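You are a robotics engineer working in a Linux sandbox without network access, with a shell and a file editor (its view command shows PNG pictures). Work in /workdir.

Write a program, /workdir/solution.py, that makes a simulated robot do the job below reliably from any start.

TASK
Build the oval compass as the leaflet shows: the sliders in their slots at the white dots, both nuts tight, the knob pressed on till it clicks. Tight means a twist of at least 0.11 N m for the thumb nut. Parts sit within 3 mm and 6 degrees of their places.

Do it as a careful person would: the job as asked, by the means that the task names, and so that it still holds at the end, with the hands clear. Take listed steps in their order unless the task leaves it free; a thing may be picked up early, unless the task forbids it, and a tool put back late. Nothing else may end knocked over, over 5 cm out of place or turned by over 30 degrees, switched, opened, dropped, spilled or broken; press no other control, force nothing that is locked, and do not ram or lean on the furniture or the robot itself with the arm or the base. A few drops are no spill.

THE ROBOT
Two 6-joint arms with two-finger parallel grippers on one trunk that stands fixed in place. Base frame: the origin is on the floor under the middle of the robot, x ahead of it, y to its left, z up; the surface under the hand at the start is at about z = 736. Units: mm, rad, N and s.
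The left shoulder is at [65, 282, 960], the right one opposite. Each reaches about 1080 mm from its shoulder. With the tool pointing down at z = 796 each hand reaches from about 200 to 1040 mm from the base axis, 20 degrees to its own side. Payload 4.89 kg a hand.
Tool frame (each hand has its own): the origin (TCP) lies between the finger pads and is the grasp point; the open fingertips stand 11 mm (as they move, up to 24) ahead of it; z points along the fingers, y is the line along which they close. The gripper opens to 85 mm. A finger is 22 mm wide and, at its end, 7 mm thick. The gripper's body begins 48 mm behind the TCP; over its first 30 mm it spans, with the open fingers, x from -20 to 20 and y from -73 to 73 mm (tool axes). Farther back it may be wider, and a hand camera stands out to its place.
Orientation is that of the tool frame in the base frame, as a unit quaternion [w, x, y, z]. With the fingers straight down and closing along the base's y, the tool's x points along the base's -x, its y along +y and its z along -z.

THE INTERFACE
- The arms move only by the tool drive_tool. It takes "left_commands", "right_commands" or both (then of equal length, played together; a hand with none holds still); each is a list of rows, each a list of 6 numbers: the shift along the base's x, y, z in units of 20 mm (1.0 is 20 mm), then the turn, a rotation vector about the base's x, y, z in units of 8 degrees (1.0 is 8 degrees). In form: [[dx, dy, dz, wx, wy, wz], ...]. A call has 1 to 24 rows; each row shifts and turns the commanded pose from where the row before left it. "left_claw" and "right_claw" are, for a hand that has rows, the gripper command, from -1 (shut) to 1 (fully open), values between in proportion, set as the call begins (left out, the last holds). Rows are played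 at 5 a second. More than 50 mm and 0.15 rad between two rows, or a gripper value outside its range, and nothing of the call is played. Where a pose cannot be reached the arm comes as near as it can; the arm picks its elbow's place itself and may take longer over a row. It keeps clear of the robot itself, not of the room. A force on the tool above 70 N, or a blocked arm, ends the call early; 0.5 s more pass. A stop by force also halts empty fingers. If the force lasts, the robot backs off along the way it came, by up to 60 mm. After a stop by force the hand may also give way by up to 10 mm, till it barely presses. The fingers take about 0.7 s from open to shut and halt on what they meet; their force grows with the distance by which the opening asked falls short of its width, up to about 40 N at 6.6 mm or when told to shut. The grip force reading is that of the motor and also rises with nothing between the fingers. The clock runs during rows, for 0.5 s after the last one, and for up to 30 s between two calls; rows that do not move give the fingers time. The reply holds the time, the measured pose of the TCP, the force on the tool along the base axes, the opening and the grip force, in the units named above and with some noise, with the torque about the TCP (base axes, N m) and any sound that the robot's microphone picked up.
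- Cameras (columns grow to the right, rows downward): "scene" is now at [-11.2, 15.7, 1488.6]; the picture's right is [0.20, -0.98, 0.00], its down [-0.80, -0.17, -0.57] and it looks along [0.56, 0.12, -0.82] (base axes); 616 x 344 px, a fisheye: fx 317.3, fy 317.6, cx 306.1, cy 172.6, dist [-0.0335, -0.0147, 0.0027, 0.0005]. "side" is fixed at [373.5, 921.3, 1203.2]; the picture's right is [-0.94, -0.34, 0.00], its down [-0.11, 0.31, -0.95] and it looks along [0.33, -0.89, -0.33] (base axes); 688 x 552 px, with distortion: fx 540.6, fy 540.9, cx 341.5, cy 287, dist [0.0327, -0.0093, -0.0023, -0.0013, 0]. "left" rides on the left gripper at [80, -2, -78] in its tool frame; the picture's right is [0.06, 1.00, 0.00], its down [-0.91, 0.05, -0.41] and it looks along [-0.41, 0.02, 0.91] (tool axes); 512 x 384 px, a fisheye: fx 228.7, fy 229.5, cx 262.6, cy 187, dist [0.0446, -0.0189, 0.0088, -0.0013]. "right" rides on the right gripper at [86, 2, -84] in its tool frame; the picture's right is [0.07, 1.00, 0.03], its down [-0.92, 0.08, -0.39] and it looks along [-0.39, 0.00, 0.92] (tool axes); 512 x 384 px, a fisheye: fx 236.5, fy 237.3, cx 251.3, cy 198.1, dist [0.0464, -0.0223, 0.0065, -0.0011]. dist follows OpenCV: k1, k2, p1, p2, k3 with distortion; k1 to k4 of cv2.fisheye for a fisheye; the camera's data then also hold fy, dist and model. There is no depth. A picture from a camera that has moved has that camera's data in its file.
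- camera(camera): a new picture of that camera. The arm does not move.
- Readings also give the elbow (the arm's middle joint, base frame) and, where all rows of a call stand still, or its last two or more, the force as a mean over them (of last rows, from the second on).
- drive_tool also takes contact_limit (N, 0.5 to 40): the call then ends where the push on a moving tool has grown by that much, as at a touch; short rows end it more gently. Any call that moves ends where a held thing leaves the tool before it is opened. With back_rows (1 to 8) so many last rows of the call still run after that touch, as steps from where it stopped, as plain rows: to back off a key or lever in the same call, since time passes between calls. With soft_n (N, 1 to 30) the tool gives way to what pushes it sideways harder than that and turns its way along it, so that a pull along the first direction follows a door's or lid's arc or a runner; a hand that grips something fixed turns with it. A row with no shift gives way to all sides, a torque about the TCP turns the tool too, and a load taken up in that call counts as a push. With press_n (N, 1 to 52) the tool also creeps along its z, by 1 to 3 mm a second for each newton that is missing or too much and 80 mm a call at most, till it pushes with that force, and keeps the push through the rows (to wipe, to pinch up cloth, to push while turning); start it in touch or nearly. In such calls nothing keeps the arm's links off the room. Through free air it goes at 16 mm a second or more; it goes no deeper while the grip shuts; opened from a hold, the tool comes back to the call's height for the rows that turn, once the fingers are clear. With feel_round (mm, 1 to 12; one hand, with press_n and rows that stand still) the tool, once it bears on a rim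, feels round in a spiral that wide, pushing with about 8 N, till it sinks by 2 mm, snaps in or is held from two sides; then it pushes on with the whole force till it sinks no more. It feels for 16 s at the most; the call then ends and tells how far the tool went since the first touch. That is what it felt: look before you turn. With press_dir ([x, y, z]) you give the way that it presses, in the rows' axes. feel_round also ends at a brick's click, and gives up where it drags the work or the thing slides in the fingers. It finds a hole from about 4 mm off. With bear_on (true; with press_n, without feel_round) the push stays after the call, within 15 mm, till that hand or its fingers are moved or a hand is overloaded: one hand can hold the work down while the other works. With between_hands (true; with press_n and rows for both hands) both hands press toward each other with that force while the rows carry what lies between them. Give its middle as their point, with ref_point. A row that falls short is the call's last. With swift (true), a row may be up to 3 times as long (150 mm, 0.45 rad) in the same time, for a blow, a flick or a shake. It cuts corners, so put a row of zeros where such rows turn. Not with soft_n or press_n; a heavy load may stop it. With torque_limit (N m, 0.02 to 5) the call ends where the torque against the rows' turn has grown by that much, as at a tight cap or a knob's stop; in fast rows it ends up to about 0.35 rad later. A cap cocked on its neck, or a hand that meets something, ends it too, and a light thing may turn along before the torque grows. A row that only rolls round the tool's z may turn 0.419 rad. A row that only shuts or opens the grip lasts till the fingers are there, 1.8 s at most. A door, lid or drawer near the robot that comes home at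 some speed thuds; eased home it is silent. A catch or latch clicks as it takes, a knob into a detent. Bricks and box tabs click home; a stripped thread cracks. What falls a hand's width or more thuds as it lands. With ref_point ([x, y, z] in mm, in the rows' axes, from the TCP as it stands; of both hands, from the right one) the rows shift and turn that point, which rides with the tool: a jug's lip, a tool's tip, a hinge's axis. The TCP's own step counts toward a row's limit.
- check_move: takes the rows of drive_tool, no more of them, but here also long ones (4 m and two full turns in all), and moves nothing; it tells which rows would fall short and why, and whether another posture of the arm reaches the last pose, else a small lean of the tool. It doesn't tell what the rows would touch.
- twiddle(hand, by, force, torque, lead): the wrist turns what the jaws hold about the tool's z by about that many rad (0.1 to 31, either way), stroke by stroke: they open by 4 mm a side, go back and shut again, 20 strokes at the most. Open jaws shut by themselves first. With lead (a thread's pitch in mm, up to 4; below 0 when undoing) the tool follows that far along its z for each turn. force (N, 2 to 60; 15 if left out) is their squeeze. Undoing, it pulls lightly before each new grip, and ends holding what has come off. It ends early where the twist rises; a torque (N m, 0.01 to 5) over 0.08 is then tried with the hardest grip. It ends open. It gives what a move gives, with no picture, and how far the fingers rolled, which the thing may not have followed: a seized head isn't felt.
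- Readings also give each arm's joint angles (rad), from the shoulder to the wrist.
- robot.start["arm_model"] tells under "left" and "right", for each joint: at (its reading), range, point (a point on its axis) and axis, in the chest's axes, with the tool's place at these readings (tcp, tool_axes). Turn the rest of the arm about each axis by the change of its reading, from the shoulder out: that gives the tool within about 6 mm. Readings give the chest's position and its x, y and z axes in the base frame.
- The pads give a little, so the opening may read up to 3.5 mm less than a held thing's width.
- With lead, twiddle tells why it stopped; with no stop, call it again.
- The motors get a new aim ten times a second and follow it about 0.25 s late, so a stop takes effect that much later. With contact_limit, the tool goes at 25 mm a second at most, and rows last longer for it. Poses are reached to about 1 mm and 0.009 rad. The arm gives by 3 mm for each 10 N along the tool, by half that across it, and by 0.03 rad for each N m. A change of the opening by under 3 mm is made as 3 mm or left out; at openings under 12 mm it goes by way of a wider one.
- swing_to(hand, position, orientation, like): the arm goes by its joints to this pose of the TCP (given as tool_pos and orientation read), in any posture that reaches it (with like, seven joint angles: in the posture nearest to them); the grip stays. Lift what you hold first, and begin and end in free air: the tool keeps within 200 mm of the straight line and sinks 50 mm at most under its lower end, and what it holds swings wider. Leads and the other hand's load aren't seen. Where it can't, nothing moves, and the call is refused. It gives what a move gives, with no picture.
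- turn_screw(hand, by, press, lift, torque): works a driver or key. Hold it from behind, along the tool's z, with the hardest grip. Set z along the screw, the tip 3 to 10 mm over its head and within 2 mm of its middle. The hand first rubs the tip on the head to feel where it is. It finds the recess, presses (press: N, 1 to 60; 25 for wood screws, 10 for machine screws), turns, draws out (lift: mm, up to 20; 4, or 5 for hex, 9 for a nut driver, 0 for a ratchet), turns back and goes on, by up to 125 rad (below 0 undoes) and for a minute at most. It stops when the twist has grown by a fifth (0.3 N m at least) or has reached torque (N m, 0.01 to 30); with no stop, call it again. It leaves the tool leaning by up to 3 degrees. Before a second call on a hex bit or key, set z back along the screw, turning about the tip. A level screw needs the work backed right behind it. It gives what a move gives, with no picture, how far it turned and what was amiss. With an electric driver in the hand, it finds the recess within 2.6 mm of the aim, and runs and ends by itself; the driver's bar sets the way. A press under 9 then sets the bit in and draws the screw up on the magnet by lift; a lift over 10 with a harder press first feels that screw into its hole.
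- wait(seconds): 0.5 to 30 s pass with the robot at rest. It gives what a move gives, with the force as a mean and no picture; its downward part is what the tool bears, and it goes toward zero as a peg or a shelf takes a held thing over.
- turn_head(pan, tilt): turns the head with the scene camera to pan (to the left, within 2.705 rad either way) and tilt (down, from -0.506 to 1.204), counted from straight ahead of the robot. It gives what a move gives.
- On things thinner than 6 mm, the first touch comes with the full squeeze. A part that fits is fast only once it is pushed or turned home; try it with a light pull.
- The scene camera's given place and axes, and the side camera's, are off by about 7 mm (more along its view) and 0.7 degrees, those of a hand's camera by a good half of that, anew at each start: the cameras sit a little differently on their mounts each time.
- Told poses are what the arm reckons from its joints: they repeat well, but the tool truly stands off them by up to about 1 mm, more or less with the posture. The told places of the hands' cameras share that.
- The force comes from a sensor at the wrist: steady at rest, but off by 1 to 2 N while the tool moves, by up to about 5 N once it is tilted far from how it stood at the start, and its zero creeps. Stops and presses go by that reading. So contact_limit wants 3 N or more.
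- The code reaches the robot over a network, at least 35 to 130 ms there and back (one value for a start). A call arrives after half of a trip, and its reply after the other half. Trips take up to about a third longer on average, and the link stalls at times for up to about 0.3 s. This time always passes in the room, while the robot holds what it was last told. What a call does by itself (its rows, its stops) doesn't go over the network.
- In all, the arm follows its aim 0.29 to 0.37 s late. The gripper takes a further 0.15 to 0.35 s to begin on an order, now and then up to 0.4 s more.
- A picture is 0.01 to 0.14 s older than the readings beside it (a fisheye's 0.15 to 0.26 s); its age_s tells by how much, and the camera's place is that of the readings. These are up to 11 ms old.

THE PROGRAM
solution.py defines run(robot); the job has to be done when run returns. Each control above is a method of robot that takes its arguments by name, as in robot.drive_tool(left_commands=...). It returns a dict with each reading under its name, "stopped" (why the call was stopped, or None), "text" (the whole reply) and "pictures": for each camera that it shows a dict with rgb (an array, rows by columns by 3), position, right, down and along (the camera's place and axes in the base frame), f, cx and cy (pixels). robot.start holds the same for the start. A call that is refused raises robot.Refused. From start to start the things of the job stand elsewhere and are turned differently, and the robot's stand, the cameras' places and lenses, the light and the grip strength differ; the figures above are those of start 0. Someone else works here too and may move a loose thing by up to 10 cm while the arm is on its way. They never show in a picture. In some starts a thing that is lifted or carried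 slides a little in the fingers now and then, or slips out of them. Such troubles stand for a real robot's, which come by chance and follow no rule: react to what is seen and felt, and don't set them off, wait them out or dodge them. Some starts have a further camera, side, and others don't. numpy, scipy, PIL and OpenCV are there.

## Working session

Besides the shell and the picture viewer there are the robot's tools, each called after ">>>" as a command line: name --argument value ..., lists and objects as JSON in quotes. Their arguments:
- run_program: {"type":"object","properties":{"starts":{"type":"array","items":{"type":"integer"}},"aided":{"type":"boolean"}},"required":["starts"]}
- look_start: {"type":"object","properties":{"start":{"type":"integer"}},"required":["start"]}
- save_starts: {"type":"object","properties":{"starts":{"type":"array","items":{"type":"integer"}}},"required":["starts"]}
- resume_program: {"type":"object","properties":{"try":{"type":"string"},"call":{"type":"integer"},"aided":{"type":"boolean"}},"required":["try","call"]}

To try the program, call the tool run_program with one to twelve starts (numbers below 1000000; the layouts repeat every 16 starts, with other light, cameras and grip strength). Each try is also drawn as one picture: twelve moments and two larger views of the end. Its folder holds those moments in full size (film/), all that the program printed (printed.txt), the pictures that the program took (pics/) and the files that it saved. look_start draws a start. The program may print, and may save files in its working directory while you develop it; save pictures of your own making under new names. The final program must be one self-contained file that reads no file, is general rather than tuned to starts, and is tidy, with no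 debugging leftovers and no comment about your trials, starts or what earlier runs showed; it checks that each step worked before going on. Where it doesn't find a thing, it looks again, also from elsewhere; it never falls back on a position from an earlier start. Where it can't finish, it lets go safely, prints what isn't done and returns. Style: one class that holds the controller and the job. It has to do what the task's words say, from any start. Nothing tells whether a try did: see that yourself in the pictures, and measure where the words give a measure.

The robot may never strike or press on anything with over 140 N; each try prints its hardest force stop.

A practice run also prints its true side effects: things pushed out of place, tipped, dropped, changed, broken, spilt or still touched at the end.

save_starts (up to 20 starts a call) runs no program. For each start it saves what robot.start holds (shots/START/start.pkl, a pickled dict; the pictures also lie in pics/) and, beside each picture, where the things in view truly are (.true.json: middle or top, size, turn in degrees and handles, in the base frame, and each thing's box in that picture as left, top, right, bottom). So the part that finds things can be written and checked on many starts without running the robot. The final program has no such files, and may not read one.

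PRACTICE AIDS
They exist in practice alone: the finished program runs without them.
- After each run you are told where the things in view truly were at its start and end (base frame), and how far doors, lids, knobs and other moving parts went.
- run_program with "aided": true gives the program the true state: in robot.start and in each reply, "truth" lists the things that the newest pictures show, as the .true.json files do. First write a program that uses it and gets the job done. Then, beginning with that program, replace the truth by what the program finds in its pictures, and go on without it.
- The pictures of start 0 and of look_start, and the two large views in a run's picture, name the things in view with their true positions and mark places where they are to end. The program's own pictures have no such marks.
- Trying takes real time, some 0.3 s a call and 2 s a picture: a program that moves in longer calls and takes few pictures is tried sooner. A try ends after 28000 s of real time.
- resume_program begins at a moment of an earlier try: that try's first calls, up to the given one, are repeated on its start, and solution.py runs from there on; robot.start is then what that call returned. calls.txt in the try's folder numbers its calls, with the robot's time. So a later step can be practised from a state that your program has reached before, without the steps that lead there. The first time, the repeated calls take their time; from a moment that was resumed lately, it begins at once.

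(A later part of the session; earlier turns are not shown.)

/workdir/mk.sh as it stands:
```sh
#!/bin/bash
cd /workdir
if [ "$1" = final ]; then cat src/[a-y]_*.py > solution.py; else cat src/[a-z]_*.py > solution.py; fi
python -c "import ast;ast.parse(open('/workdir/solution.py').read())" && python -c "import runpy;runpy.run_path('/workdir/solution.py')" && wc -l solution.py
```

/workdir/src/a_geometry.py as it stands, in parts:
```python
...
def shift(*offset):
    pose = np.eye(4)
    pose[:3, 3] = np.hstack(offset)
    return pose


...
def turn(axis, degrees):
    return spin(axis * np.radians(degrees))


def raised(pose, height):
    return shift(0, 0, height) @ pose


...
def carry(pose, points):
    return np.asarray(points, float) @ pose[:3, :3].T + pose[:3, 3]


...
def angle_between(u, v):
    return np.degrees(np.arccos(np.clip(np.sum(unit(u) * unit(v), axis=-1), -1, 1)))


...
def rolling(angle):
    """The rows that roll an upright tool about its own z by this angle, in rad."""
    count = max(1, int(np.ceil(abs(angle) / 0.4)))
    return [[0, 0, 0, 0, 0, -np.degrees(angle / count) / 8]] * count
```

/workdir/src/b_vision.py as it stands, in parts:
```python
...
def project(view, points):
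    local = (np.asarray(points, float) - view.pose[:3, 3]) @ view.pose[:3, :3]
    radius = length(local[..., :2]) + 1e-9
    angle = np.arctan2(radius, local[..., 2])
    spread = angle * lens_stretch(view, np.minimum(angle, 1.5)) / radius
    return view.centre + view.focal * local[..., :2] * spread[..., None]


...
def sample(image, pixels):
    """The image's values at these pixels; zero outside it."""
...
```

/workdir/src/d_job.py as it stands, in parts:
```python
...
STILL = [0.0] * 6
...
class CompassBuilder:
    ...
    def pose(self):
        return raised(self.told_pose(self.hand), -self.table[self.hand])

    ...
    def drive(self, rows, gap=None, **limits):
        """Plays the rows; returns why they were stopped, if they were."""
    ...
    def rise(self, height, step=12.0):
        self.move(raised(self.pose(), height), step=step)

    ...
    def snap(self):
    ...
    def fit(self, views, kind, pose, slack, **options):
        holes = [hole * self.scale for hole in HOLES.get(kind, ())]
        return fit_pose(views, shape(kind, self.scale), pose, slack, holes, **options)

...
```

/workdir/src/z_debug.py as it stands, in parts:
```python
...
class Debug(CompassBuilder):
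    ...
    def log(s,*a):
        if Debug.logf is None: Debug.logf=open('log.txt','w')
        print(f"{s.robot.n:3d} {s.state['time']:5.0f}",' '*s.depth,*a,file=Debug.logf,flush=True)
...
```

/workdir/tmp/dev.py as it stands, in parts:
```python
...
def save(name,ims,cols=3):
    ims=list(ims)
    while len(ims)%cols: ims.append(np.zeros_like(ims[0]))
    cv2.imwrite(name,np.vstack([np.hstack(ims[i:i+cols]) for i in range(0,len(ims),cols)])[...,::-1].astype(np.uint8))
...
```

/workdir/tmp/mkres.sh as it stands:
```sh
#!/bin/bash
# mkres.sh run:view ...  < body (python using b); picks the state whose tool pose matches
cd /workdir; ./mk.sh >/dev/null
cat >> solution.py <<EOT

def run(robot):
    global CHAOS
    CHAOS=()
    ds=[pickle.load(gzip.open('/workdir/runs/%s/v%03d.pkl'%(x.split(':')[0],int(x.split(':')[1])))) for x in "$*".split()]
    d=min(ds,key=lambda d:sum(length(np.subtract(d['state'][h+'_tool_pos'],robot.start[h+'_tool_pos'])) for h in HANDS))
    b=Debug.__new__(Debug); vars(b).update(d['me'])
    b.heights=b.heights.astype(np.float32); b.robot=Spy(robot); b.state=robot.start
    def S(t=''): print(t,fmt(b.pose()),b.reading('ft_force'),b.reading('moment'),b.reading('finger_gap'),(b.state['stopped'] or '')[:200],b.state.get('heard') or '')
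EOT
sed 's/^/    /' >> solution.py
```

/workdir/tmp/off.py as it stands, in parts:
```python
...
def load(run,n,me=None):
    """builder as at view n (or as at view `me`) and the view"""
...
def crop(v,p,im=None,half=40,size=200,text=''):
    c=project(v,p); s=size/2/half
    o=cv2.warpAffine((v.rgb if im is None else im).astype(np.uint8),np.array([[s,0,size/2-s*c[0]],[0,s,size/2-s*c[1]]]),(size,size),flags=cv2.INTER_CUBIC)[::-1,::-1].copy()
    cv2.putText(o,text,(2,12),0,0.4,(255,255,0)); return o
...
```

```bash
cd /workdir && cat runs/051_start351/printed.txt | cut -c1-150; n=$(grep -m1 "fit_knob" runs/051_start351/log.txt | awk '{print $1}'); tmp/lg 051_start351 $((n-3)) $((n+75)) 'fit |sight_part' 200 | head -110
```

```text
second slider: the slider left the fingers
second slider: the fingers met something on their way to the slider
second slider: the fingers met something on their way to the slider
arm: the jaws did not close on the arm
knob: the knob left the fingers
pencil: something lies on the pencil's place
pencil: the compass does not look as it should
pencil: the compass does not look as it should
pencil: the compass does not look as it should
pencil: the compass does not look as it should
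pencil: the compass does not look as it should
pencil: the pencil is not in its place
pencil: the compass does not look as it should
pencil: the compass does not look as it should
pencil: the compass does not look as it should
pencil: the compass does not look as it should
pencil: the compass does not look as it should
Not done: pencil
views 193 real 1688 cpu 94
445 952 drive 9 c4 <[753. -214.1 25.] h134.4 t128.1> F [0.4, 0.0, 2.7] M 0.03 gap 30.0 
445 952 probe (<[753. -213.3 24.8] h134.3 t128.0>, 3.00) -> 0.82 
446 953 drive 2 0 {} <[753.1 -214.1 25.2] h133.8 t127.9> F [0.7, -0.1, 3.3] M 0.02 gap 16.7 
446 953 grasp (knob, grip(lean 38 cost 26.2 direct False at [-2. 0. 15.8])) -> None 
447 955 free_spot () -> <[705. -175. 0.] h0.0 t0.0> 
448 958 drive 21 None {} <[716.2 -191.7 50.7] h165.2 t159.3> F [0.0, -0.9, 0.8] M 0.01 gap 0.0 the held thing left the tool; the comm 
448 958 put_down () RAISED the knob left the fingers
448 958 fit_knob () RAISED the knob left the fingers
450 961 recover () -> None 
452 964 snap v81 right <[769.9 -91.1 123.7] h-170.9 t165.7>
454 966 snap v82 right <[751.7 -84.3 77.9] h-163.7 t179.7>
454 966 measure (knob, (v81, v82), (sight(0.84 [683. -99. 8.]), sight(0.88 [683. -99. 8.]))) -> True knob <[679.7 -87.9 8.5] h-73.3 t90.0>
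454 966 choose_grip (knob, <[781.2 -0.2 21.6] h-3.1 t0.0>, 6) -> (right, grip(lean 52 cost 20.5 direct False at [0.2 -0. 13.])) 
456 974 drive 9 c4 <[687.9 -114.6 26.5] h-72.8 t142.0> F [-0.1, -0.8, 2.3] M 0.0 gap 30.0 
456 974 probe (<[687.8 -114.5 27.1] h-73.1 t142.0>, 3.00) -> 0.63 
457 976 drive 2 0 {} <[687.9 -114.6 26.5] h-72.8 t142.0> F [-0.2, -0.6, 2.3] M -0.01 gap 16.3 
457 976 grasp (knob, grip(lean 52 cost 20.5 direct False at [0.8 -0. 13.1])) -> None 
458 977 free_spot () -> <[655. -100. 0.] h180.0 t0.0> 
460 985 drive 10 c4 <[672.8 -99.8 28.6] h179.9 t128.0> F [1.1, 1.9, 2.3] M 0.18 gap 16.3 TOUCH
460 985 probe (<[673.1 -100. 21.9] h180.0 t128.0>) -> 6.73 
462 988 put_down () -> None 
464 992 snap v83 right <[697.3 -6.1 124.1] h-163.2 t166.0>
466 994 snap v84 right <[723.8 -85.8 80.5] h-163.2 t179.7>
466 994 measure (knob, (v83, v84), (sight(0.98 [654. -101. 11.]), sight(0.98 [653. -100. 11.]))) -> True knob <[653.6 -100. 0.] h-170.4 t0.0>
466 994 choose_grip (knob, <[781.2 -0.2 21.6] h-3.1 t0.0>, 6) -> (right, grip(lean 0 cost 0.0 direct True at [0. 0. 7.5])) 
468 1000 drive 10 c4 <[653.5 -100.5 31.2] h-170.6 t179.7> F [0.1, 0.3, 0.9] M -0.01 gap 28.3 
468 1000 probe (<[653.6 -100. 31.5] h-170.4 t180.0>, 3.00) -> 0.54 
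469 1002 drive 2 0 {} <[653.5 -100.5 31.3] h-170.6 t179.7> F [0.1, 0.4, 1.2] M 0.0 gap 16.7 
469 1002 grasp (knob, grip(lean 0 cost 0.0 direct True at [0.2 -0. 7.3])) -> None 
473 1012 snap v85 right <[760.7 60.8 85.] h-66.3 t179.9>
473 1012 see_disc (v85) -> True disc <[728. 25.1 0.] h-56.7 t0.0>
473 1012 see_arm (v85) -> True arm <[764.4 -0.1 15.6] h-3.2 t0.3>(0.53, 1.31) disc h-56.6
473 1012 see_held (v85) -> None knob <[760.1 61.5 52.6] h-66.3 t0.5>
476 1021 drive 5 c4 <[780.2 -1.4 68.1] h177.0 t179.6> F [0.2, 0.0, 0.4] M -0.01 gap 16.7 
476 1021 probe (<[780.2 -1.3 68.2] h176.8 t179.4>, 4.00) -> 0.14 
476 1021 align (<[780.2 -1.3 68.2] h176.8 t179.4>) -> None off 0.42
477 1025 drive 15 c4 <[780.6 -1.1 53.1] h176.4 t179.5> F [0.0, 0.5, 1.8] M 0.0 gap 16.7 TOUCH
477 1025 probe (<[780.2 -1.3 47.8] h176.8 t179.4>, 1.50) -> 5.30 
477 1025 insert (<[780.2 -1.3 53.8] h176.8 t179.4>, 10.32) -> True 
481 1032 snap v86 right <[784.9 51.9 105.4] h-121.2 t179.8>
481 1032 see_disc (v86) -> True disc <[728. 25.2 0.] h-56.6 t0.0>
481 1032 see_arm (v86) -> True arm <[763. 0.1 15.7] h-4.3 t0.4>(1.02, 0.90) disc h-56.4
481 1032 confirm (knob, <[17.5 0. 6.] h0.0 t0.0>) -> None 
482 1036 drive 11 0 {} <[780.1 -1. 81.7] h-159.1 t179.7> F [0.2, 0.2, 0.4] M -0.02 gap 0.0 
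483 1037 align (<[779.3 -1.1 76.2] h-159.0 t180.0>) -> None off 0.32
484 1040 drive 10 c4 <[779.7 -1.5 68.3] h-159.0 t179.8> F [-0.1, -0.1, 1.4] M 0.0 gap 0.0 TOUCH
484 1040 probe (<[779.3 -1.1 63.2] h-159.0 t180.0>, 1.50) -> 5.19 
485 1042 drive 6 None {'press_n': 20} <[780.7 -1.6 66.1] h-159.0 t179.4> F [-1.9, -0.9, 20.5] M 0.03 gap 0.0 snap
489 1048 snap v87 right <[738. 61. 105.6] h-69.6 t179.7>
489 1048 see_disc (v87) -> True disc <[727.7 25. 0.] h-56.4 t0.0>
489 1048 see_arm (v87) -> True arm <[763.1 -0.2 15.6] h-4.2 t0.2>(0.88, 0.61) disc h-56.6
489 1048 true_up () -> None 
489 1048 fit_knob () -> None 
491 1054 snap v88 right <[935.5 -125.2 195.4] h-174.5 t160.5>
493 1056 snap v89 right <[964.4 -203.7 147.4] h-174.6 t168.1>
493 1056 measure (pencil, (v88, v89), (sight(0.80 [909. -201. 65.]), sight(0.78 [908. -201. 65.]))) -> True pencil <[909.1 -200.5 13.6] h-169.5 t0.0>
493 1056 choose_grip (pencil, <[831. -5.1 1.8] h-4.2 t0.0>, 6) -> (right, grip(lean 0 cost 0.1 direct True at [0. 0. 33.2])) 
495 1064 drive 18 c4 <[909.5 -200.8 70.5] h-169.4 t179.8> F [0.6, 0.2, 0.1] M -0.02 gap 18.8 
495 1064 probe (<[909.1 -200.5 70.8] h-169.5 t180.0>, 3.00) -> 0.57 
496 1066 drive 2 0 {} <[909.5 -200.8 70.5] h-169.4 t179.8> F [0.6, 0.1, 0.0] M -0.02 gap 6.8 
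496 1066 grasp (pencil, grip(lean 0 cost 0.1 direct True at [-0.3 0. 32.9])) -> None 
500 1075 snap v90 right <[811.6 60.7 85.5] h-94.5 t179.7>
500 1075 see_disc (v90) -> True disc <[720.2 25.3 0.] h-56.6 t0.0>
500 1075 see_arm (v90) -> True arm <[740.2 34.8 15.6] h34.7 t0.2>(8.89, 23.94) disc h-51.8
500 1075 see_held (v90) -> None pencil <[811.6 60.1 26.4] h-94.5 t0.5>
502 1081 drive 5 c4 <[795.4 72.9 85.2] h-115.5 t179.3> F [0.6, 0.8, 0.4] M 0.0 gap 6.1 
502 1081 probe (<[796.2 73.6 84.7] h-115.3 t179.2>, 4.00) -> 1.20 
505 1086 align (<[796.2 73.6 84.7] h-115.3 t179.2>) -> None off 0.43
506 1087 drive 17 c4 <[796.6 73.5 81.] h-115.5 t179.4> F [0.4, 0.5, 1.7] M 0.0 gap 6.1 TOUCH
506 1087 probe (<[796.2 73.6 60.5] h-115.3 t179.2>, 1.50) -> 20.56 
506 1087 insert (<[796.2 73.6 61.] h-115.3 t179.2>, 19.71) -> False 
508 1093 snap v91 right <[827.5 -51.1 85.1] h124.9 t179.9>
508 1093 see_disc (v91) -> True disc <[710.7 20.3 -0.] h-51.8 t0.0>
508 1093 see_arm (v91) -> True arm <[729.5 35.3 15.5] h41.0 t0.1>(9.39, 27.19) disc h-46.8
508 1093 see_held (v91) -> None pencil <[827.2 -50.4 26.7] h124.9 t0.5>
510 1101 drive 5 c4 <[781.6 79.9 89.8] h-109.1 t179.3> F [0.2, 1.0, 0.0] M 0.0 gap 6.1 TOUCH
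510 1101 probe (<[781.5 79.6 83.7] h-109.0 t179.6>, 4.00) -> 6.16 
510 1101 insert (<[781.5 79.6 60.] h-109.0 t179.6>, 19.71) RAISED something lies on the pencil's place
510 1101 fit_pencil () RAISED something lies on the pencil's place
513 1113 drive 21 c4 <[909.5 -200.2 68.2] h-169.4 t179.4> F [0.8, 0.0, 0.3] M -0.01 gap 6.1 TOUCH
513 1113 probe (<[909.3 -200.5 66.1] h-169.5 t179.6>) -> 2.17 
515 1116 put_down () -> None 
515 1116 recover () -> None 
517 1119 snap v92 right <[935.8 -125.5 194.6] h-174.7 t160.4>
519 1122 snap v93 right <[987.1 -167.8 125.2] h-172.9 t152.0>
519 1122 measure (pencil, (v92, v93), (sight(0.82 [970. -157. 5.]), sight(0.79 [971. -156. 5.]))) -> True pencil <[926.4 -185.6 10.] h-146.3 t95.5>
519 1122 choose_grip (pencil, <[780.9 80. 1.5] h41.0 t0.0>, 6) -> (right, grip(lean 115 cost 153.8 direct False at [2.3 0. 26.4])) 
521 1128 drive 9 c4 <[941.9 -175.3 27.5] h-146.4 t160.3> F [-0.3, -0.7, 1.0] M 0.01 gap 26.0 
521 1128 probe (<[941.4 -175.5 27.9] h-146.3 t160.5>, 3.00) -> 0.64 
522 1130 drive 2 0 {} <[941.9 -175.2 27.6] h-146.3 t160.5> F [-0.3, -0.7, 0.9] M 0.03 gap 14.8 
522 1130 grasp (pencil, grip(lean 115 cost 153.8 direct False at [2.5 0. 27.])) -> None 
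523 1132 free_spot () -> <[630. -100. 10.1] h153.7 t95.5> 
```

```bash
cd /workdir && cat > tmp/t1.py <<'EOF'
exec(open('/workdir/tmp/off.py').read())
ims=[]
for n in (87,89,90,91):
    b,v=load('051_start351',n)
    im=v.rgb.astype(np.uint8).copy()
    ims.append(im[::-1,::-1].copy())
save('tmp/x.png',ims,2)
EOF
python tmp/t1.py; sed -n 494,512p runs/051_start351/calls.txt; grep -n "def overlay" -A8 tmp/dev.py; tmp/lg 051_start351 500 500 'xxx' 220
```

```text
494 1060.2 s drive_tool
495 1064.5 s drive_tool
496 1066.2 s drive_tool
497 1068.5 s drive_tool
498 1074.0 s drive_tool
499 1075.1 s drive_tool
500 1075.2 s camera
501 1078.9 s drive_tool
502 1080.6 s drive_tool
503 1082.3 s drive_tool
504 1084.0 s drive_tool
505 1085.7 s drive_tool
506 1087.4 s drive_tool
507 1092.8 s drive_tool
508 1092.8 s camera
509 1099.0 s drive_tool
510 1100.6 s drive_tool
511 1106.2 s drive_tool
512 1107.5 s drive_tool
15:def overlay(v,bodies,pose,holes=(),size=300,half=None):
16-    placed=[carry(pose,b) for b in bodies]
17-    _,px,_,_=outline(v,placed,[carry(pose,h) for h in holes],1.0)
18-    c=(px.min(0)+px.max(0))/2; half=half or np.ptp(px,axis=0).max()/2+10; s=size/2/half
19-    M=np.array([[s,0,size/2-s*c[0]],[0,s,size/2-s*c[1]]])
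20-    im=v.rgb.copy(); im[grow(v.clear,1)&~v.clear]=(0,0,255)
21-    im=cv2.warpAffine(im,M,(size,size),flags=cv2.INTER_CUBIC).clip(0,255).astype(np.uint8)
22-    for p in px*s+M[:,2]: cv2.circle(im,tuple(np.round(p).astype(int)),1,(255,0,255),-1)
23-    return im[::-1,::-1].copy()
500 1075 snap v90 right <[811.6 60.7 85.5] h-94.5 t179.7>
500 1075 fit ((v90), disc, <[720.4 25.4 0.] h-56.6 t0.0>, (5, 5, 0, 0, 0, 0)) -> (<[720.2 25.3 0.] h-56.6 t0.0>, 0.84) 
500 1075 see_disc (v90) -> True disc <[720.2 25.3 0.] h-56.6 t0.0>
500 1075 fit ((v90), nut, <[684.9 -4.3 20.5] h40.8 t0.0>, (3, 3, 0, 0, 0, 0)) -> (<[683.7 -3.4 20.5] h40.8 t0.0>, 0.76) 
500 1075 fit ((v90), nut, <[724. 23.2 21.] h41.8 t0.0>, (3, 3, 0, 0, 0, 0)) -> (<[722.5 21.8 21.] h41.8 t0.0>, 0.81) 
500 1075 see_arm (v90) -> True arm <[740.2 34.8 15.6] h34.7 t0.2>(8.89, 23.94) disc h-51.8
500 1075 fit ((v90), pencil, <[811.6 60.7 28.6] h-94.5 t0.3>, (1, 1, 8, 0, 6, 0.50)) -> (<[811.6 60.1 26.4] h-94.5 t0.5>, 0.89) 
500 1075 fit ((v90), pencil, <[811.6 60.7 28.6] h-94.5 t0.3>, (1, 1, 8, 0, 6, 0.50)) -> (<[811.6 60.1 26.4] h-94.5 t0.5>, 0.95) 
500 1075 fit ((v90), pencil, <[811.6 60.7 19.6] h-94.5 t0.3>, (1, 1, 8, 0, 6, 0.50)) -> (<[811.6 58.5 18.1] h-94.5 t0.5>, 0.79) 
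500 1075 see_held (v90) -> None pencil <[811.6 60.1 26.4] h-94.5 t0.5>
```

View /workdir/tmp/x.png

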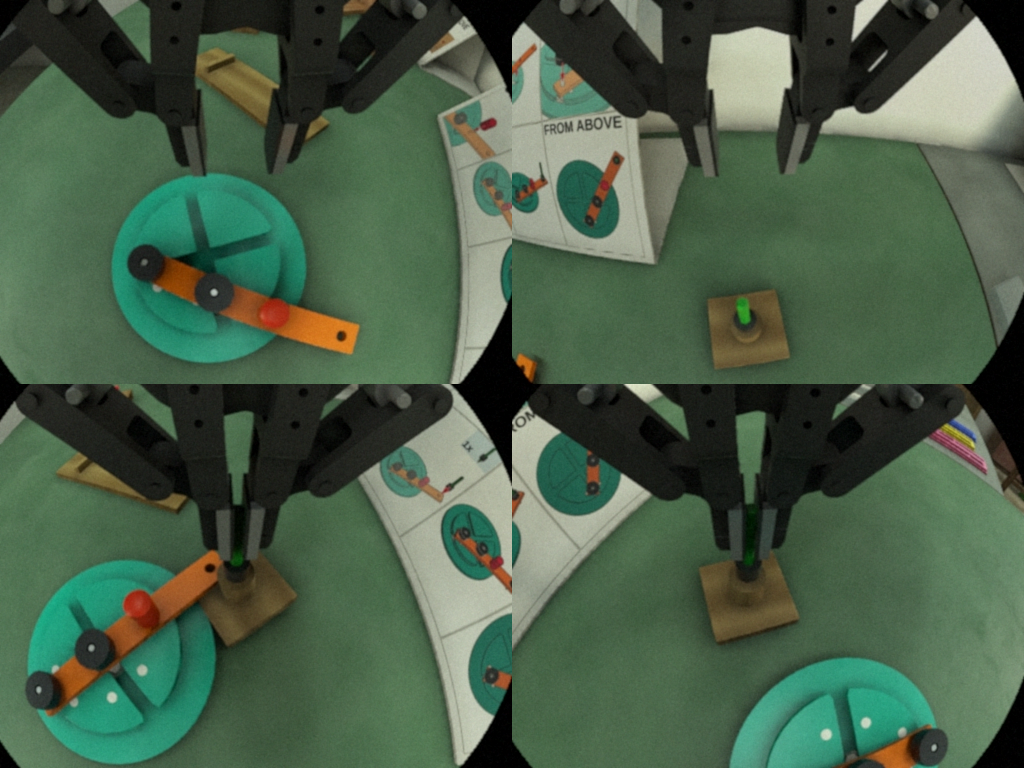

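```bash
cd /workdir && tmp/mkres.sh 051_start351:89 <<'EOF'
def shot(name):
    v=b.snap(); cv2.imwrite(name+'.png',v.rgb.astype(np.uint8)[::-1,::-1,::-1])
    p=b.robot.camera(camera='scene')['pictures']['scene']; cv2.imwrite(name+'_s.png',np.asarray(p['rgb'],np.uint8)[...,::-1])
b.pencil.pose=shift(909.1,-200.5,13.6)@turn(Z,-169.5)
S('start'); shot('a')
b.rise(32,step=6.0); S('up'); shot('b')
b.drive([STILL]*8); S('wait'); shot('c')
b.drive(rolling(0.8)+rolling(-0.8)+[STILL]*2); S('rolled'); shot('d')
b.rise(25); S('up'); shot('e')
EOF
```

```text
(no output)
```

>>> resume_program --try "051_start351" --call 496 --aided true

```text
start 351: the program ran to its end; ended at 1075 s after 14 calls; force stops 0; side effects: oval pencil is still touched; picture: runs/052_start351/film.png
truly, at the start (base frame, mm): slotted disc middle [785.0, -11.0, 746.0], turned -29.0 degrees; stud slider middle [643.0, -165.0, 751.0], turned 97.0 degrees; stud slider middle [670.0, -97.0, 751.0], turned 126.0 degrees; drawing arm middle [679.0, 205.0, 758.0], turned 116.0 degrees; collared pencil middle [909.0, -201.0, 788.0], turned -79.0 degrees; thumb nut middle [653.0, -43.0, 745.0], turned -26.0 degrees; thumb nut middle [626.0, 51.0, 745.0], turned -140.0 degrees; guide knob middle [738.0, -197.0, 746.0], turned -44.0 degrees; arm rest middle [704.0, 222.0, 747.0], turned -123.0 degrees; stem cap middle [611.0, 394.0, 765.0], turned -87.0 degrees; set case middle [652.0, -520.0, 743.0], turned -91.0 degrees; stem cap middle [655.0, 396.0, 765.0], turned -87.0 degrees; stem cap middle [609.0, 430.0, 765.0], turned -87.0 degrees; stem cap middle [653.0, 432.0, 765.0], turned -87.0 degrees; set case middle [670.0, -606.0, 743.0], turned -91.0 degrees; peg block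 middle [631.0, 431.0, 750.0], turned -87.0 degrees
truly, at the end (base frame, mm): slotted disc middle [728.0, 25.0, 746.0], turned -57.0 degrees; stud slider middle [744.0, 1.0, 759.0], turned 123.0 degrees; stud slider middle [696.0, 4.0, 759.0], turned -146.0 degrees; drawing arm middle [764.0, 0.0, 761.0], turned -4.0 degrees; collared pencil middle [910.0, -201.0, 817.0], turned -50.0 degrees; thumb nut middle [696.0, 4.0, 766.0], turned -128.0 degrees; thumb nut middle [744.0, 1.0, 766.0], turned 143.0 degrees; guide knob middle [781.0, -1.0, 770.0], turned -25.0 degrees; pencil holder middle [909.0, -201.0, 755.0], turned -79.0 degrees; stem cap middle [607.0, 466.0, 765.0], turned -87.0 degrees; stem cap middle [609.0, 430.0, 765.0], turned -87.0 degrees; stem cap middle [651.0, 468.0, 765.0], turned -87.0 degrees; stem cap middle [611.0, 394.0, 765.0], turned -87.0 degrees; case lid middle [843.0, -501.0, 745.0], turned -84.0 degrees; leaflet middle [1064.0, 91.0, 869.0], turned -92.0 degrees; stem cap middle [653.0, 432.0, 765.0], turned -87.0 degrees
start <[ 909.6 -201.    70.4] h-169.4 t179.8> [0.6, 0.1, 0.0] [-0.03, 0.07, -0.02] 6.8  
up <[ 910.  -200.7  101.8] h-169.4 t179.7> [0.1, 0.7, -0.2] [-0.09, 0.02, -0.02] 6.1  
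wait <[ 910.  -200.7  101.8] h-169.4 t179.8> [0.2, 0.7, -0.2] [-0.1, 0.03, -0.02] 6.1  
rolled <[ 910.  -200.6  101.7] h-169.4 t179.8> [-0.1, 0.5, 0.1] [-0.07, -0.02, -0.03] 6.1  
up <[ 909.9 -200.5  126.7] h-169.4 t179.8> [0.5, 0.6, -0.5] [-0.09, 0.07, -0.03] 6.1
```

```bash
cd /workdir && cat > tmp/t1.py <<'EOF'
exec(open('/workdir/tmp/off.py').read())
ims=[cv2.resize(cv2.imread(f'runs/052_start351/{n}.png')[60:280,130:350,::-1],(400,400),interpolation=cv2.INTER_CUBIC) for n in 'abe']
import re
for run in ('051_start349','051_start350','051_start353'):
    n=int(re.findall(r'see_held \(v(\d+)\) -> None pencil',open(f'runs/{run}/log.txt').read())[0])
    b,v=load(run,n); ims.append(crop(v,carry(b.pose(),30*Z),half=110,size=400))
save('tmp/x.png',ims,3)
EOF
python tmp/t1.py; cat src/b_vision.py
```

```text
# ---------------------------------------------------------------- pictures

def read_picture(picture):
    """A view: the picture's colours, its lens and the camera's pose as it is told."""
    u, _, vt = np.linalg.svd(np.array([picture[k] for k in ("right", "down", "along")], float).T)
    told = shift(picture["position"])
    told[:3, :3] = u @ vt
    rgb = np.asarray(picture["rgb"], np.float32)
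    logs = np.log(cv2.GaussianBlur(rgb, (0, 0), 0.7) + 10)
    tint = np.dstack([logs[..., 0] - logs[..., 1], logs[..., 2] - logs[..., 1], logs.mean(2)])
    return SimpleNamespace(
        rgb=rgb, tint=tint, told=told, pose=told, dist=np.asarray(picture["dist"], float)[:4],
        focal=np.array([picture["f"], picture.get("fy", picture["f"])]),
        centre=np.array([picture["cx"], picture["cy"]]))


def lens_stretch(view, angle):
    return np.polyval(np.r_[view.dist[::-1], 1], angle ** 2)


def project(view, points):
    local = (np.asarray(points, float) - view.pose[:3, 3]) @ view.pose[:3, :3]
    radius = length(local[..., :2]) + 1e-9
    angle = np.arctan2(radius, local[..., 2])
    spread = angle * lens_stretch(view, np.minimum(angle, 1.5)) / radius
    return view.centre + view.focal * local[..., :2] * spread[..., None]


def sight(view, pixels):
    """The directions, in the base frame, in which these pixels look."""
    flat = (np.asarray(pixels, float) - view.centre) / view.focal
    angle = bent = length(flat)
    for _ in range(5):
        angle = bent / lens_stretch(view, angle)
    local = np.concatenate([unit(flat) * np.sin(angle)[..., None], np.cos(angle)[..., None]], -1)
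    return local @ view.pose[:3, :3].T


def at_height(view, pixels, z):
    rays, eye = sight(view, pixels), view.pose[:3, 3]
    return eye + rays * ((z - eye[2]) / np.minimum(rays[..., 2], -0.05))[..., None]


def sample(image, pixels):
    """The image's values at these pixels; zero outside it."""
    pixels = np.asarray(pixels, np.float32)
    count = pixels.size // 2
    rows = np.resize(pixels, (count // 512 + 1, 512, 2))
    values = cv2.remap(np.asarray(image, np.float32), rows, None, cv2.INTER_LINEAR)
    return values.reshape((-1,) + image.shape[2:])[:count].reshape(pixels.shape[:-1] + image.shape[2:])


def grow(mask, pixels):
    """The mask widened by so many pixels, or narrowed where the number is negative."""
    kernel = cv2.getStructuringElement(cv2.MORPH_ELLIPSE, (2 * abs(pixels) + 1,) * 2)
    return (cv2.dilate if pixels > 0 else cv2.erode)(mask.astype(np.uint8), kernel) > 0


def patches(mask, least):
    """The pixels (column, row) of each connected patch of at least this size."""
    _, labels, stats, _ = cv2.connectedComponentsWithStats(mask.astype(np.uint8))
    return [np.argwhere(labels[y:y + h, x:x + w] == i)[:, ::-1] + (x, y)
            for i, (x, y, w, h, area) in enumerate(stats) if i > 0 and area >= least]


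def flatten(view, points, towards):
    """A projection about the line of sight to `towards` in which straight lines stay straight."""
    ahead = unit(towards - view.pose[:3, 3])
    across = unit(np.cross(view.pose[:3, 1], ahead))
    local = (points - view.pose[:3, 3]) @ np.array([across, np.cross(ahead, across), ahead]).T
    return local[:, :2] / np.maximum(local[:, 2:], 1.0)


def rim(view, body):
    """The corners of a convex body that lie on its outline, in order."""
    flat = flatten(view, body, body.mean(0)).astype(np.float32)
    return body[cv2.convexHull(flat * 1000, returnPoints=False)[:, 0]]


def along_loop(corners, spacing):
    """Evenly spaced points of a closed polygon, and its direction at each."""
    closed = np.vstack([corners, corners[:1]])
    steps = np.diff(closed, axis=0)
    gone = np.r_[0, np.cumsum(length(steps))]
    marks = np.linspace(0, gone[-1], max(int(gone[-1] / spacing), 8), endpoint=False) + 1e-3
    side = np.searchsorted(gone, marks) - 1
    return closed[side] + unit(steps[side]) * (marks - gone[side])[:, None], unit(steps[side])


def draw(view, bodies):
    """The mask of the pixels that these convex bodies cover."""
    mask = np.zeros(view.rgb.shape[:2], np.uint8)
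    for body in bodies:
        loop = project(view, along_loop(rim(view, body), 1.5)[0])
        loop += 0.4 * unit(loop.mean(0) - loop)
        cv2.fillPoly(mask, [np.round(loop * 8).astype(np.int32)], 1, shift=3)
    return mask > 0


def sort_colours(view, table_tint):
    """Sorts the view's pixels by how their colour differs from the table's. A kind of part gets
    several masks, since sheen and shade change its look."""
    red, blue = (view.tint[..., i] - table_tint[i] for i in (0, 1))
    calm_red, calm_blue = (cv2.GaussianBlur(c, (0, 0), 0.9) for c in (red, blue))
    like_table = (np.abs(calm_red + 0.03) < 0.13) & (np.abs(calm_blue) < 0.12) & view.clear
    light = view.tint[..., 2]
    usual = np.median(light[like_table]) if like_table.any() else table_tint[2]
    weight, total = (cv2.blur(cv2.blur(like_table * c, (41, 41)), (41, 41))
                     for c in (np.ones_like(light), light))
    shine = light - (total + 0.02 * usual) / (weight + 0.02)
    grey = (red > -0.1) & (red < 0.45) & (blue > -0.08) & (blue < 0.4) & (red - blue < 0.33)
    greens = [(red < -0.12) & (blue < hue * red) & (red + blue < -0.35) for hue in (0.25, 0.5)]
    neutral = grey & ((shine < -0.6) | (shine > 0.28) | (calm_red + calm_blue > 0.15))
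    warmth = np.where(grey, 0, red - np.minimum(blue, 0) * 0.3)
    glow = cv2.GaussianBlur(view.rgb[..., 0], (0, 0), 1.0) * (warmth > 0.3)
    brightest = glow > 0.85 * cv2.dilate(cv2.erode(glow, np.ones((7, 7))), np.ones((121, 121)))
    view.shine = shine
    view.table = like_table & (shine < 0.28) & (shine > -0.6)
    view.teal = (red < np.clip(0.4 * blue, 0, 0.1) - 0.25) & ~greens[0] & view.clear
    view.masks = {"slider": [neutral & (shine > least) for least in (0.08, -0.3)],
                  "nut": [neutral & (shine < most) for most in (0.5, 0.08)],
                  "pencil": greens,
                  "arm": [warmth > least for least in (0.3, 0.6, 0.9)] + [brightest & (shine > 0.2)],
                  "knob": [(red > 0.65) & (blue > -0.3 * red), (red > 0.9) & (blue > -0.55 * red)]}


def outline(view, bodies, holes, spacing):
    """Points on the outline of a union of convex bodies and on the rims of its holes, with their
    pixels, the outward normals in the picture and which of them belong to a hole."""
    middle = np.vstack(bodies).mean(0)
    rims = [rim(view, body) for body in bodies]
    found = []
    for i, corners in enumerate(rims + holes):
        is_hole = i >= len(rims)
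        points, ways = along_loop(corners, 0.8 if is_hole else spacing)
        pixels = project(view, points)
        normals = unit(project(view, points + 0.1 * ways) - pixels)[:, ::-1] * (1, -1)
        normals *= np.sign(np.sum(normals * (pixels - pixels.mean(0)))) * (-1 if is_hole else 1)
        shows = np.ones(len(points), bool)
        flat = flatten(view, points, middle)
        for other in ([] if is_hole else rims[:i] + rims[i + 1:]):
            fence = flatten(view, other, middle)
            out = unit(np.roll(fence, -1, 0) - fence)[:, ::-1] * (1, -1)
            out *= np.sign(np.sum(out * (fence - fence.mean(0))))
            shows &= (flat @ out.T - np.sum(fence * out, 1)).max(1) > 0.001
        found.append([a[shows] for a in (points, pixels, normals, np.full(len(points), is_hole))])
    return [np.concatenate(column) for column in zip(*found)]


def find_edges(view, pixels, normals, is_hole, inside, clear, reach):
    """How far along each normal the part's true edge lies, and whether one was found there.
    The part's colours are learnt from the pixels `inside`, the background's from around them."""
    weights = np.array([1.0, 1.0, 0.45], np.float32)
    steps = np.arange(-reach - 2.5, reach + 2.75, 0.5)
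    lines = pixels[:, None] + normals[:, None] * steps[:, None]
    tints = sample(view.tint, lines)
    distances = []
    for region in (grow(inside, -1), grow(inside, reach + 7) & ~grow(inside, 2)):
        colours = view.tint[region & clear] * weights
        if len(colours) < 12:
            return np.zeros(len(pixels)), np.zeros(len(pixels), bool)
        colours = colours[np.linspace(0, len(colours) - 1, 300).astype(int)]
        distances.append(cKDTree(colours).query(tints * weights, [10])[0][..., 0] ** 3 + 1e-9)
    likeness = distances[1] / (distances[0] + distances[1])
    likeness[is_hole] = 1.5 * tints[is_hole, :, 2]
    sums = np.cumsum(likeness, 1)
    fall = (sums[:, 4:-6] - sums[:, :-10] - sums[:, 9:-1] + sums[:, 5:-5]) / 4
    best = np.argmax(fall - 0.15 * np.abs(steps[5:-5]) / reach, 1)
    offsets = steps[5:-5][best]
    found = fall[np.arange(len(best)), best] > 0.35
    fine = np.linspace(-2, 2, 9)
    for _ in range(2):
        lines = pixels[:, None] + normals[:, None] * (offsets[:, None] + fine)[..., None]
        colours = sample(view.rgb, lines)
        colours = colours + 2 * (colours @ (0.3, 0.59, 0.11))[..., None]
        change = colours[:, 0] - colours[:, -1]
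        share = np.einsum("nkc,nc->nk", colours - colours[:, -1:], change)
        share /= np.sum(change ** 2, 1)[:, None] + 1
        offsets = offsets + np.clip(0.5 * (share.sum(1) - 0.5) - 2, -0.8, 0.8)
    return offsets, found & (sample(clear, lines).min(1) > 0.9)


def fit_pose(views, bodies, pose, slack, holes=(), hidden=(), reaches=(7, 4, 2, 2), pivot=None):
    """Moves a pose till the bodies' outline lies on the edges in the views.

    `slack` tells how far it may plausibly be off, along (mm) and about (degrees) the axes of
    `pivot`. What the `hidden` bodies cover is left out. Returns the pose and the share of the
    visible outline that has an edge on it."""
    pivot = shift(carry(pose, np.vstack(bodies).mean(0))) if pivot is None else pivot
    slack = np.r_[slack[:3], np.radians(slack[3:])] + 1e-6
    spacing = max(0.8, np.ptp(np.vstack(bodies), axis=0).max() / 70)
    clear = [view.clear & ~grow(draw(view, hidden), 3) for view in views]
    moved, match = np.zeros(6), 0.0
    for reach in reaches:
        placed, rims = [carry(pose, b) for b in bodies], [carry(pose, h) for h in holes]
        slopes, errors, visible = [], [], 0
        for view, open_pixels in zip(views, clear):
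            facing = unit(view.pose[:3, 3] - pose[:3, 3]) @ pose[:3, 2] > 0.4 and reach <= 4
            points, pixels, normals, is_hole = outline(view, placed, rims if facing else [], spacing)
            offsets, found = find_edges(view, pixels, normals, is_hole, draw(view, placed),
                                        open_pixels, reach)
            visible += np.sum(found | (sample(grow(open_pixels, -3), pixels) > 0.5))
            axes, levers = pivot[:3, :3].T, points - pivot[:3, 3]
            motions = [axis + 0 * levers for axis in axes] + [np.cross(axis, levers) for axis in axes]
            slope = np.sum((project(view, points + 1e-4 * np.array(motions)) - pixels) * normals, 2)
            slopes.append(slope.T[found] / 1e-4)
            errors.append(offsets[found])
        slopes, errors = np.vstack(slopes), np.concatenate(errors)
        if len(errors) < 12:
            return pose, 0.0
        step = np.zeros(6)
        for width in np.geomspace(reach, 0.25 * reach, 6):
            weight = 0.5 / (1 + ((errors - slopes @ step) / width) ** 2) ** 2
            step = np.linalg.solve(slopes.T @ (slopes * weight[:, None]) + np.diag(slack ** -2),
                                   slopes.T @ (errors * weight) - moved / slack ** 2)
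        moved += step
        pose = pivot @ shift(step[:3]) @ spin(step[3:]) @ inv(pivot) @ pose
        match = np.sum(np.abs(errors - slopes @ step) < 1.0) / visible
    return pose, match
```

View /workdir/tmp/x.png

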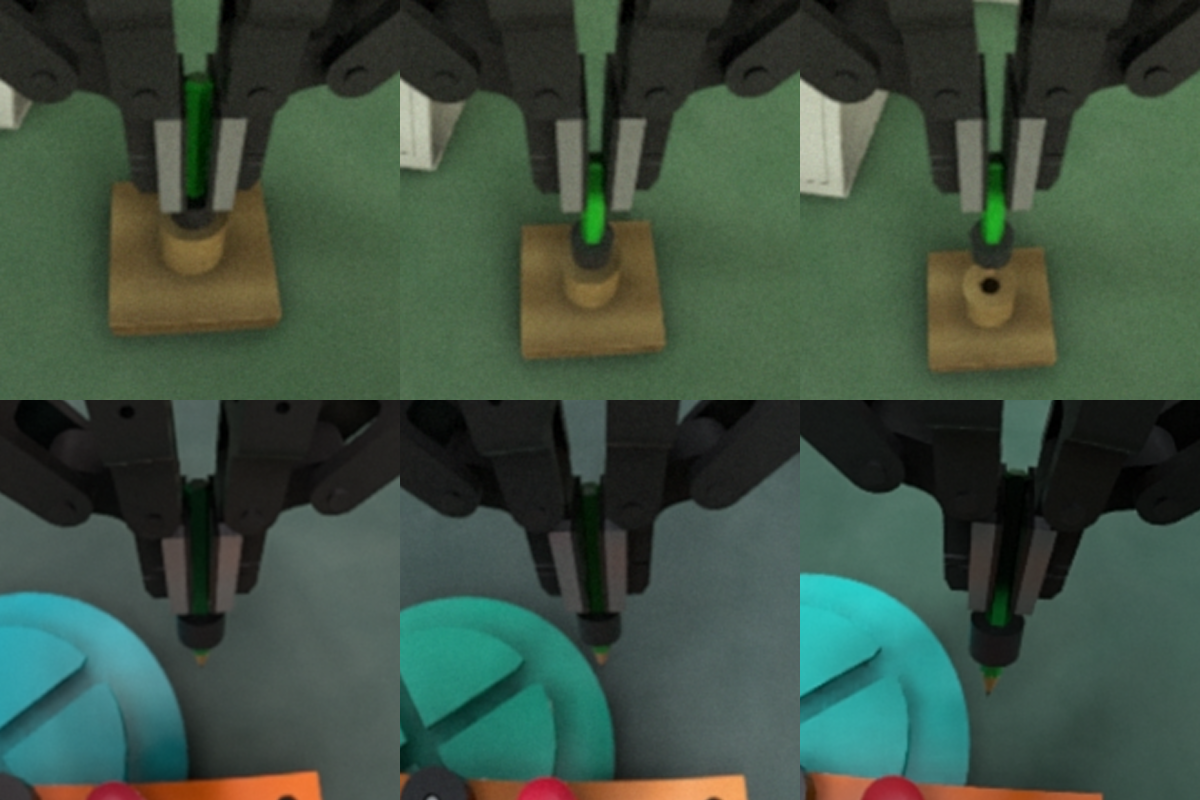

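```bash
cd /workdir && cat > tmp/t2.py <<'EOF'
exec(open('/workdir/tmp/off.py').read())
import re,sys
def fits(b,v):
    part=b.held; pivot=b.pose()@shift(0,0,20); near, far = (4, 2, 2), (12, 9, 6, 4, 2, 2); out=[]
    for slid,reaches in ((0,near),(0,far),(9,far),(18,far),(27,far)):
        p,m=b.fit([v],part.kind,raised(part.pose,-slid),(1,1,8,0,6,0.5),pivot=pivot,reaches=reaches)
        out.append(f"{(part.pose-p)[2,3]:5.1f}:{m:.2f}")
    zs=np.arange(40,-12,-2)
    g=sample(v.masks['pencil'][0],project(v,carry(part.pose,zs[:,None]*Z*b.scale)))
    return ' '.join(out)+'  '+''.join('#' if x>0.5 else '.' for x in g)
b0,_=load('051_start351',90)
for n in range(5):
    b,v=load('052_start351',n); b.held=b.pencil; b.grip=b0.grip; b.pencil.pose=b.pose()@inv(b.grip.tool)
    print('052',n,fits(b,v))
for f in sorted(glob.glob('runs/04[237]*/log.txt')+glob.glob('runs/051*/log.txt')):
    run=f.split('/')[1]
    for n in re.findall(r'see_held \(v(\d+)\) -> None pencil',open(f).read())[:2]:
        b,v=load(run,int(n)); print(run,n,f"{angle_between(b.grip.tool[:3,2],-Z):3.0f}",fits(b,v))
EOF
python tmp/t2.py
```

```text
052 0   0.1:1.00   0.1:1.00   5.2:0.68  13.3:0.49  24.6:0.30  #######...................
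052 1   0.0:0.00   4.4:0.22   7.9:0.40  27.5:0.88  28.5:0.90  #######################...
052 2   0.0:0.00   2.2:0.32   9.6:0.30  24.1:1.00  25.7:0.94  #######################...
052 3   0.0:0.00   3.5:0.21  19.3:0.52  19.1:0.81  24.5:0.97  #######################...
052 4   0.0:0.00   6.2:0.44  10.0:0.47  23.8:1.00  28.0:0.95  #######################...
042_start312 69  12   0.5:0.98   0.5:0.98   1.0:1.00  11.9:0.37  24.8:0.22  #####.........#...........
042_start313 68   0   0.8:1.00   0.8:1.00   1.5:1.00   7.1:1.00  30.7:0.20  ..........................
042_start314 66   0   0.0:0.00   0.0:0.00  10.4:0.00  20.9:0.24  29.0:0.28  ######....................
042_start315 72  22   0.7:0.94   0.7:0.94   1.3:0.98   5.8:0.61  28.9:0.29  ######.......###..........
042_start316 74   0   0.3:1.00   0.3:1.00   5.6:0.96  16.7:0.19  26.4:0.42  #######...................
042_start317 72  12   0.2:1.00   0.3:1.00   0.6:1.00   1.3:1.00  23.9:0.51  ######........##..........
042_start318 62  12  -0.5:0.87  -0.5:0.87   1.0:0.90   3.2:0.90  12.0:0.57  #####.........##..........
042_start319 71   0   0.0:0.00   0.0:0.00   2.9:0.00  17.8:0.50  29.0:0.36  ..........................
042_start320 70  12   2.5:1.00   2.5:1.00   3.0:1.00   4.3:1.00  16.6:0.44  ######........###.........
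042_start321 75  22   0.9:0.93   1.0:0.93   1.6:0.93   2.3:0.96  16.6:0.43  #####........##...........
042_start322 69  38  -2.0:0.72  -1.2:0.69   0.1:0.43   0.6:0.47  18.4:0.11  #####......####...........
042_start323 74   0   1.2:1.00   1.2:1.00   1.2:1.00   3.8:0.82  29.1:0.50  ..........................
043_start325 69   0   0.5:1.00   0.5:1.00  -0.2:1.00   1.8:1.00  28.3:0.11  ######....................
043_start326 73   0  -0.1:1.00  -0.1:1.00   2.3:0.97   9.0:0.97  24.5:0.17  #####.....................
043_start327 76  68   1.8:1.00   1.8:1.00   8.7:0.67   2.9:0.64  16.4:0.47  ########..................
043_start328 69  12   2.0:0.92   2.0:0.92   2.2:0.92  18.4:0.17  -0.5:0.21  ######........###.........
043_start329 69   0   0.0:0.00  -8.2:0.00  15.5:0.20  22.3:0.29  21.6:0.39  ######....................
043_start329 70   0   0.0:0.00   0.0:0.00   9.6:0.17  22.1:0.30  22.5:0.26  ######....................
043_start331 71  22  -1.1:0.96  -1.1:0.96  -0.2:0.94   5.2:0.59  31.3:0.14  #####........##...........
043_start332 70   0   0.3:1.00   0.3:1.00   5.7:0.91   9.5:0.94  27.4:0.27  #######...................
043_start333 77  12   0.4:1.00   0.8:1.00   0.7:1.00  13.2:0.37  18.4:0.28  ######........##..........
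043_start334 68  52   1.2:0.95   1.2:0.95   1.7:0.93   2.2:0.93  32.8:0.32  #####.....#####...........
043_start335 78   0  -0.1:0.86  -0.1:0.86   5.0:0.83  22.6:0.20  26.6:0.20  ..............##..........
047_start336 69  12  -1.2:0.91   2.7:0.92   2.9:0.92   1.5:0.90   9.8:0.49  #######.......###.........
047_start337 75  22   0.7:1.00   0.7:1.00   0.9:0.98   1.4:1.00  20.8:0.15  #####.......###...........
047_start338 72  38  -1.7:1.00  -1.7:1.00  -1.2:1.00  -2.0:1.00  20.6:0.31  #####.......###...........
047_start339 66   0   0.0:1.00   0.0:1.00   1.8:1.00   5.5:1.00  37.9:0.23  ..........................
047_start340 81  38  -1.8:0.98  -1.8:0.98  -1.7:0.98   5.0:0.36  36.4:0.27  #####......####...........
047_start341 70   0   0.5:1.00   0.5:1.00  -0.3:1.00   3.8:1.00  33.0:0.13  #######........#..........
047_start342 70   0  -0.4:1.00  -0.4:1.00  -0.4:1.00   5.5:0.96  24.0:0.29  ######....................
047_start343 72  12   0.4:0.94   0.4:0.94   0.8:0.94  10.0:0.47  18.3:0.32  ######........##..........
047_start344 75  12   1.9:1.00   2.2:1.00   2.4:0.98  11.1:0.21  29.4:0.36  ######.......###..........
047_start346 73   0   0.7:1.00   0.7:1.00   0.2:1.00   5.9:1.00  27.8:0.11  #######........#..........
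047_start347 71  22   0.8:0.52   3.1:0.55   3.8:0.51  15.0:0.26  26.5:0.25  #####.......###...........
051_start348 72   0   0.0:1.00   0.0:1.00  -0.1:1.00  19.8:0.20  40.8:0.41  ######.........#..........
051_start349 73  12   0.7:0.93   0.7:0.93   1.2:0.93   2.0:0.93  29.2:0.13  ######.........#..........
051_start350 72  12   0.4:0.90   0.4:0.93  10.6:0.52  13.0:0.46  15.9:0.42  #####........##...........
051_start351 90   0   2.3:0.89   2.2:0.95  10.6:0.79  13.3:0.82  15.5:0.77  ###############...........
051_start351 91   1  -0.7:0.88  -0.7:0.82  11.7:0.87  13.8:0.46  15.5:0.47  ############..............
051_start352 69  12   0.2:0.91   0.2:0.91   0.4:0.91   1.1:0.91  28.8:0.21  ######........##..........
051_start353 73  22  -0.9:1.00  -0.9:1.00  -0.2:1.00   0.8:1.00  21.4:0.27  ######.......##...........
051_start354 77  38  -1.8:0.96  -1.8:0.96  -1.9:0.94  -0.8:0.91  38.2:0.28  #####.......####..........
051_start355 75   0   2.7:1.00   2.7:1.00   2.8:1.00   9.3:1.00  25.9:0.31  ########..................
051_start356 75  38  -1.2:1.00  -1.3:1.00   6.2:0.44  19.6:0.42  25.8:0.24  #####......####...........
051_start357 73   0  -1.0:1.00  -1.0:1.00   8.0:0.88   6.3:0.96  43.1:0.34  ######........#...........
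051_start358 70   0   1.0:1.00   1.0:1.00   0.9:1.00   8.0:0.96  31.6:0.37  ######....................
051_start361 84   0   0.3:1.00   0.3:1.00   2.1:1.00   9.4:1.00  27.5:0.27  ######....................
```

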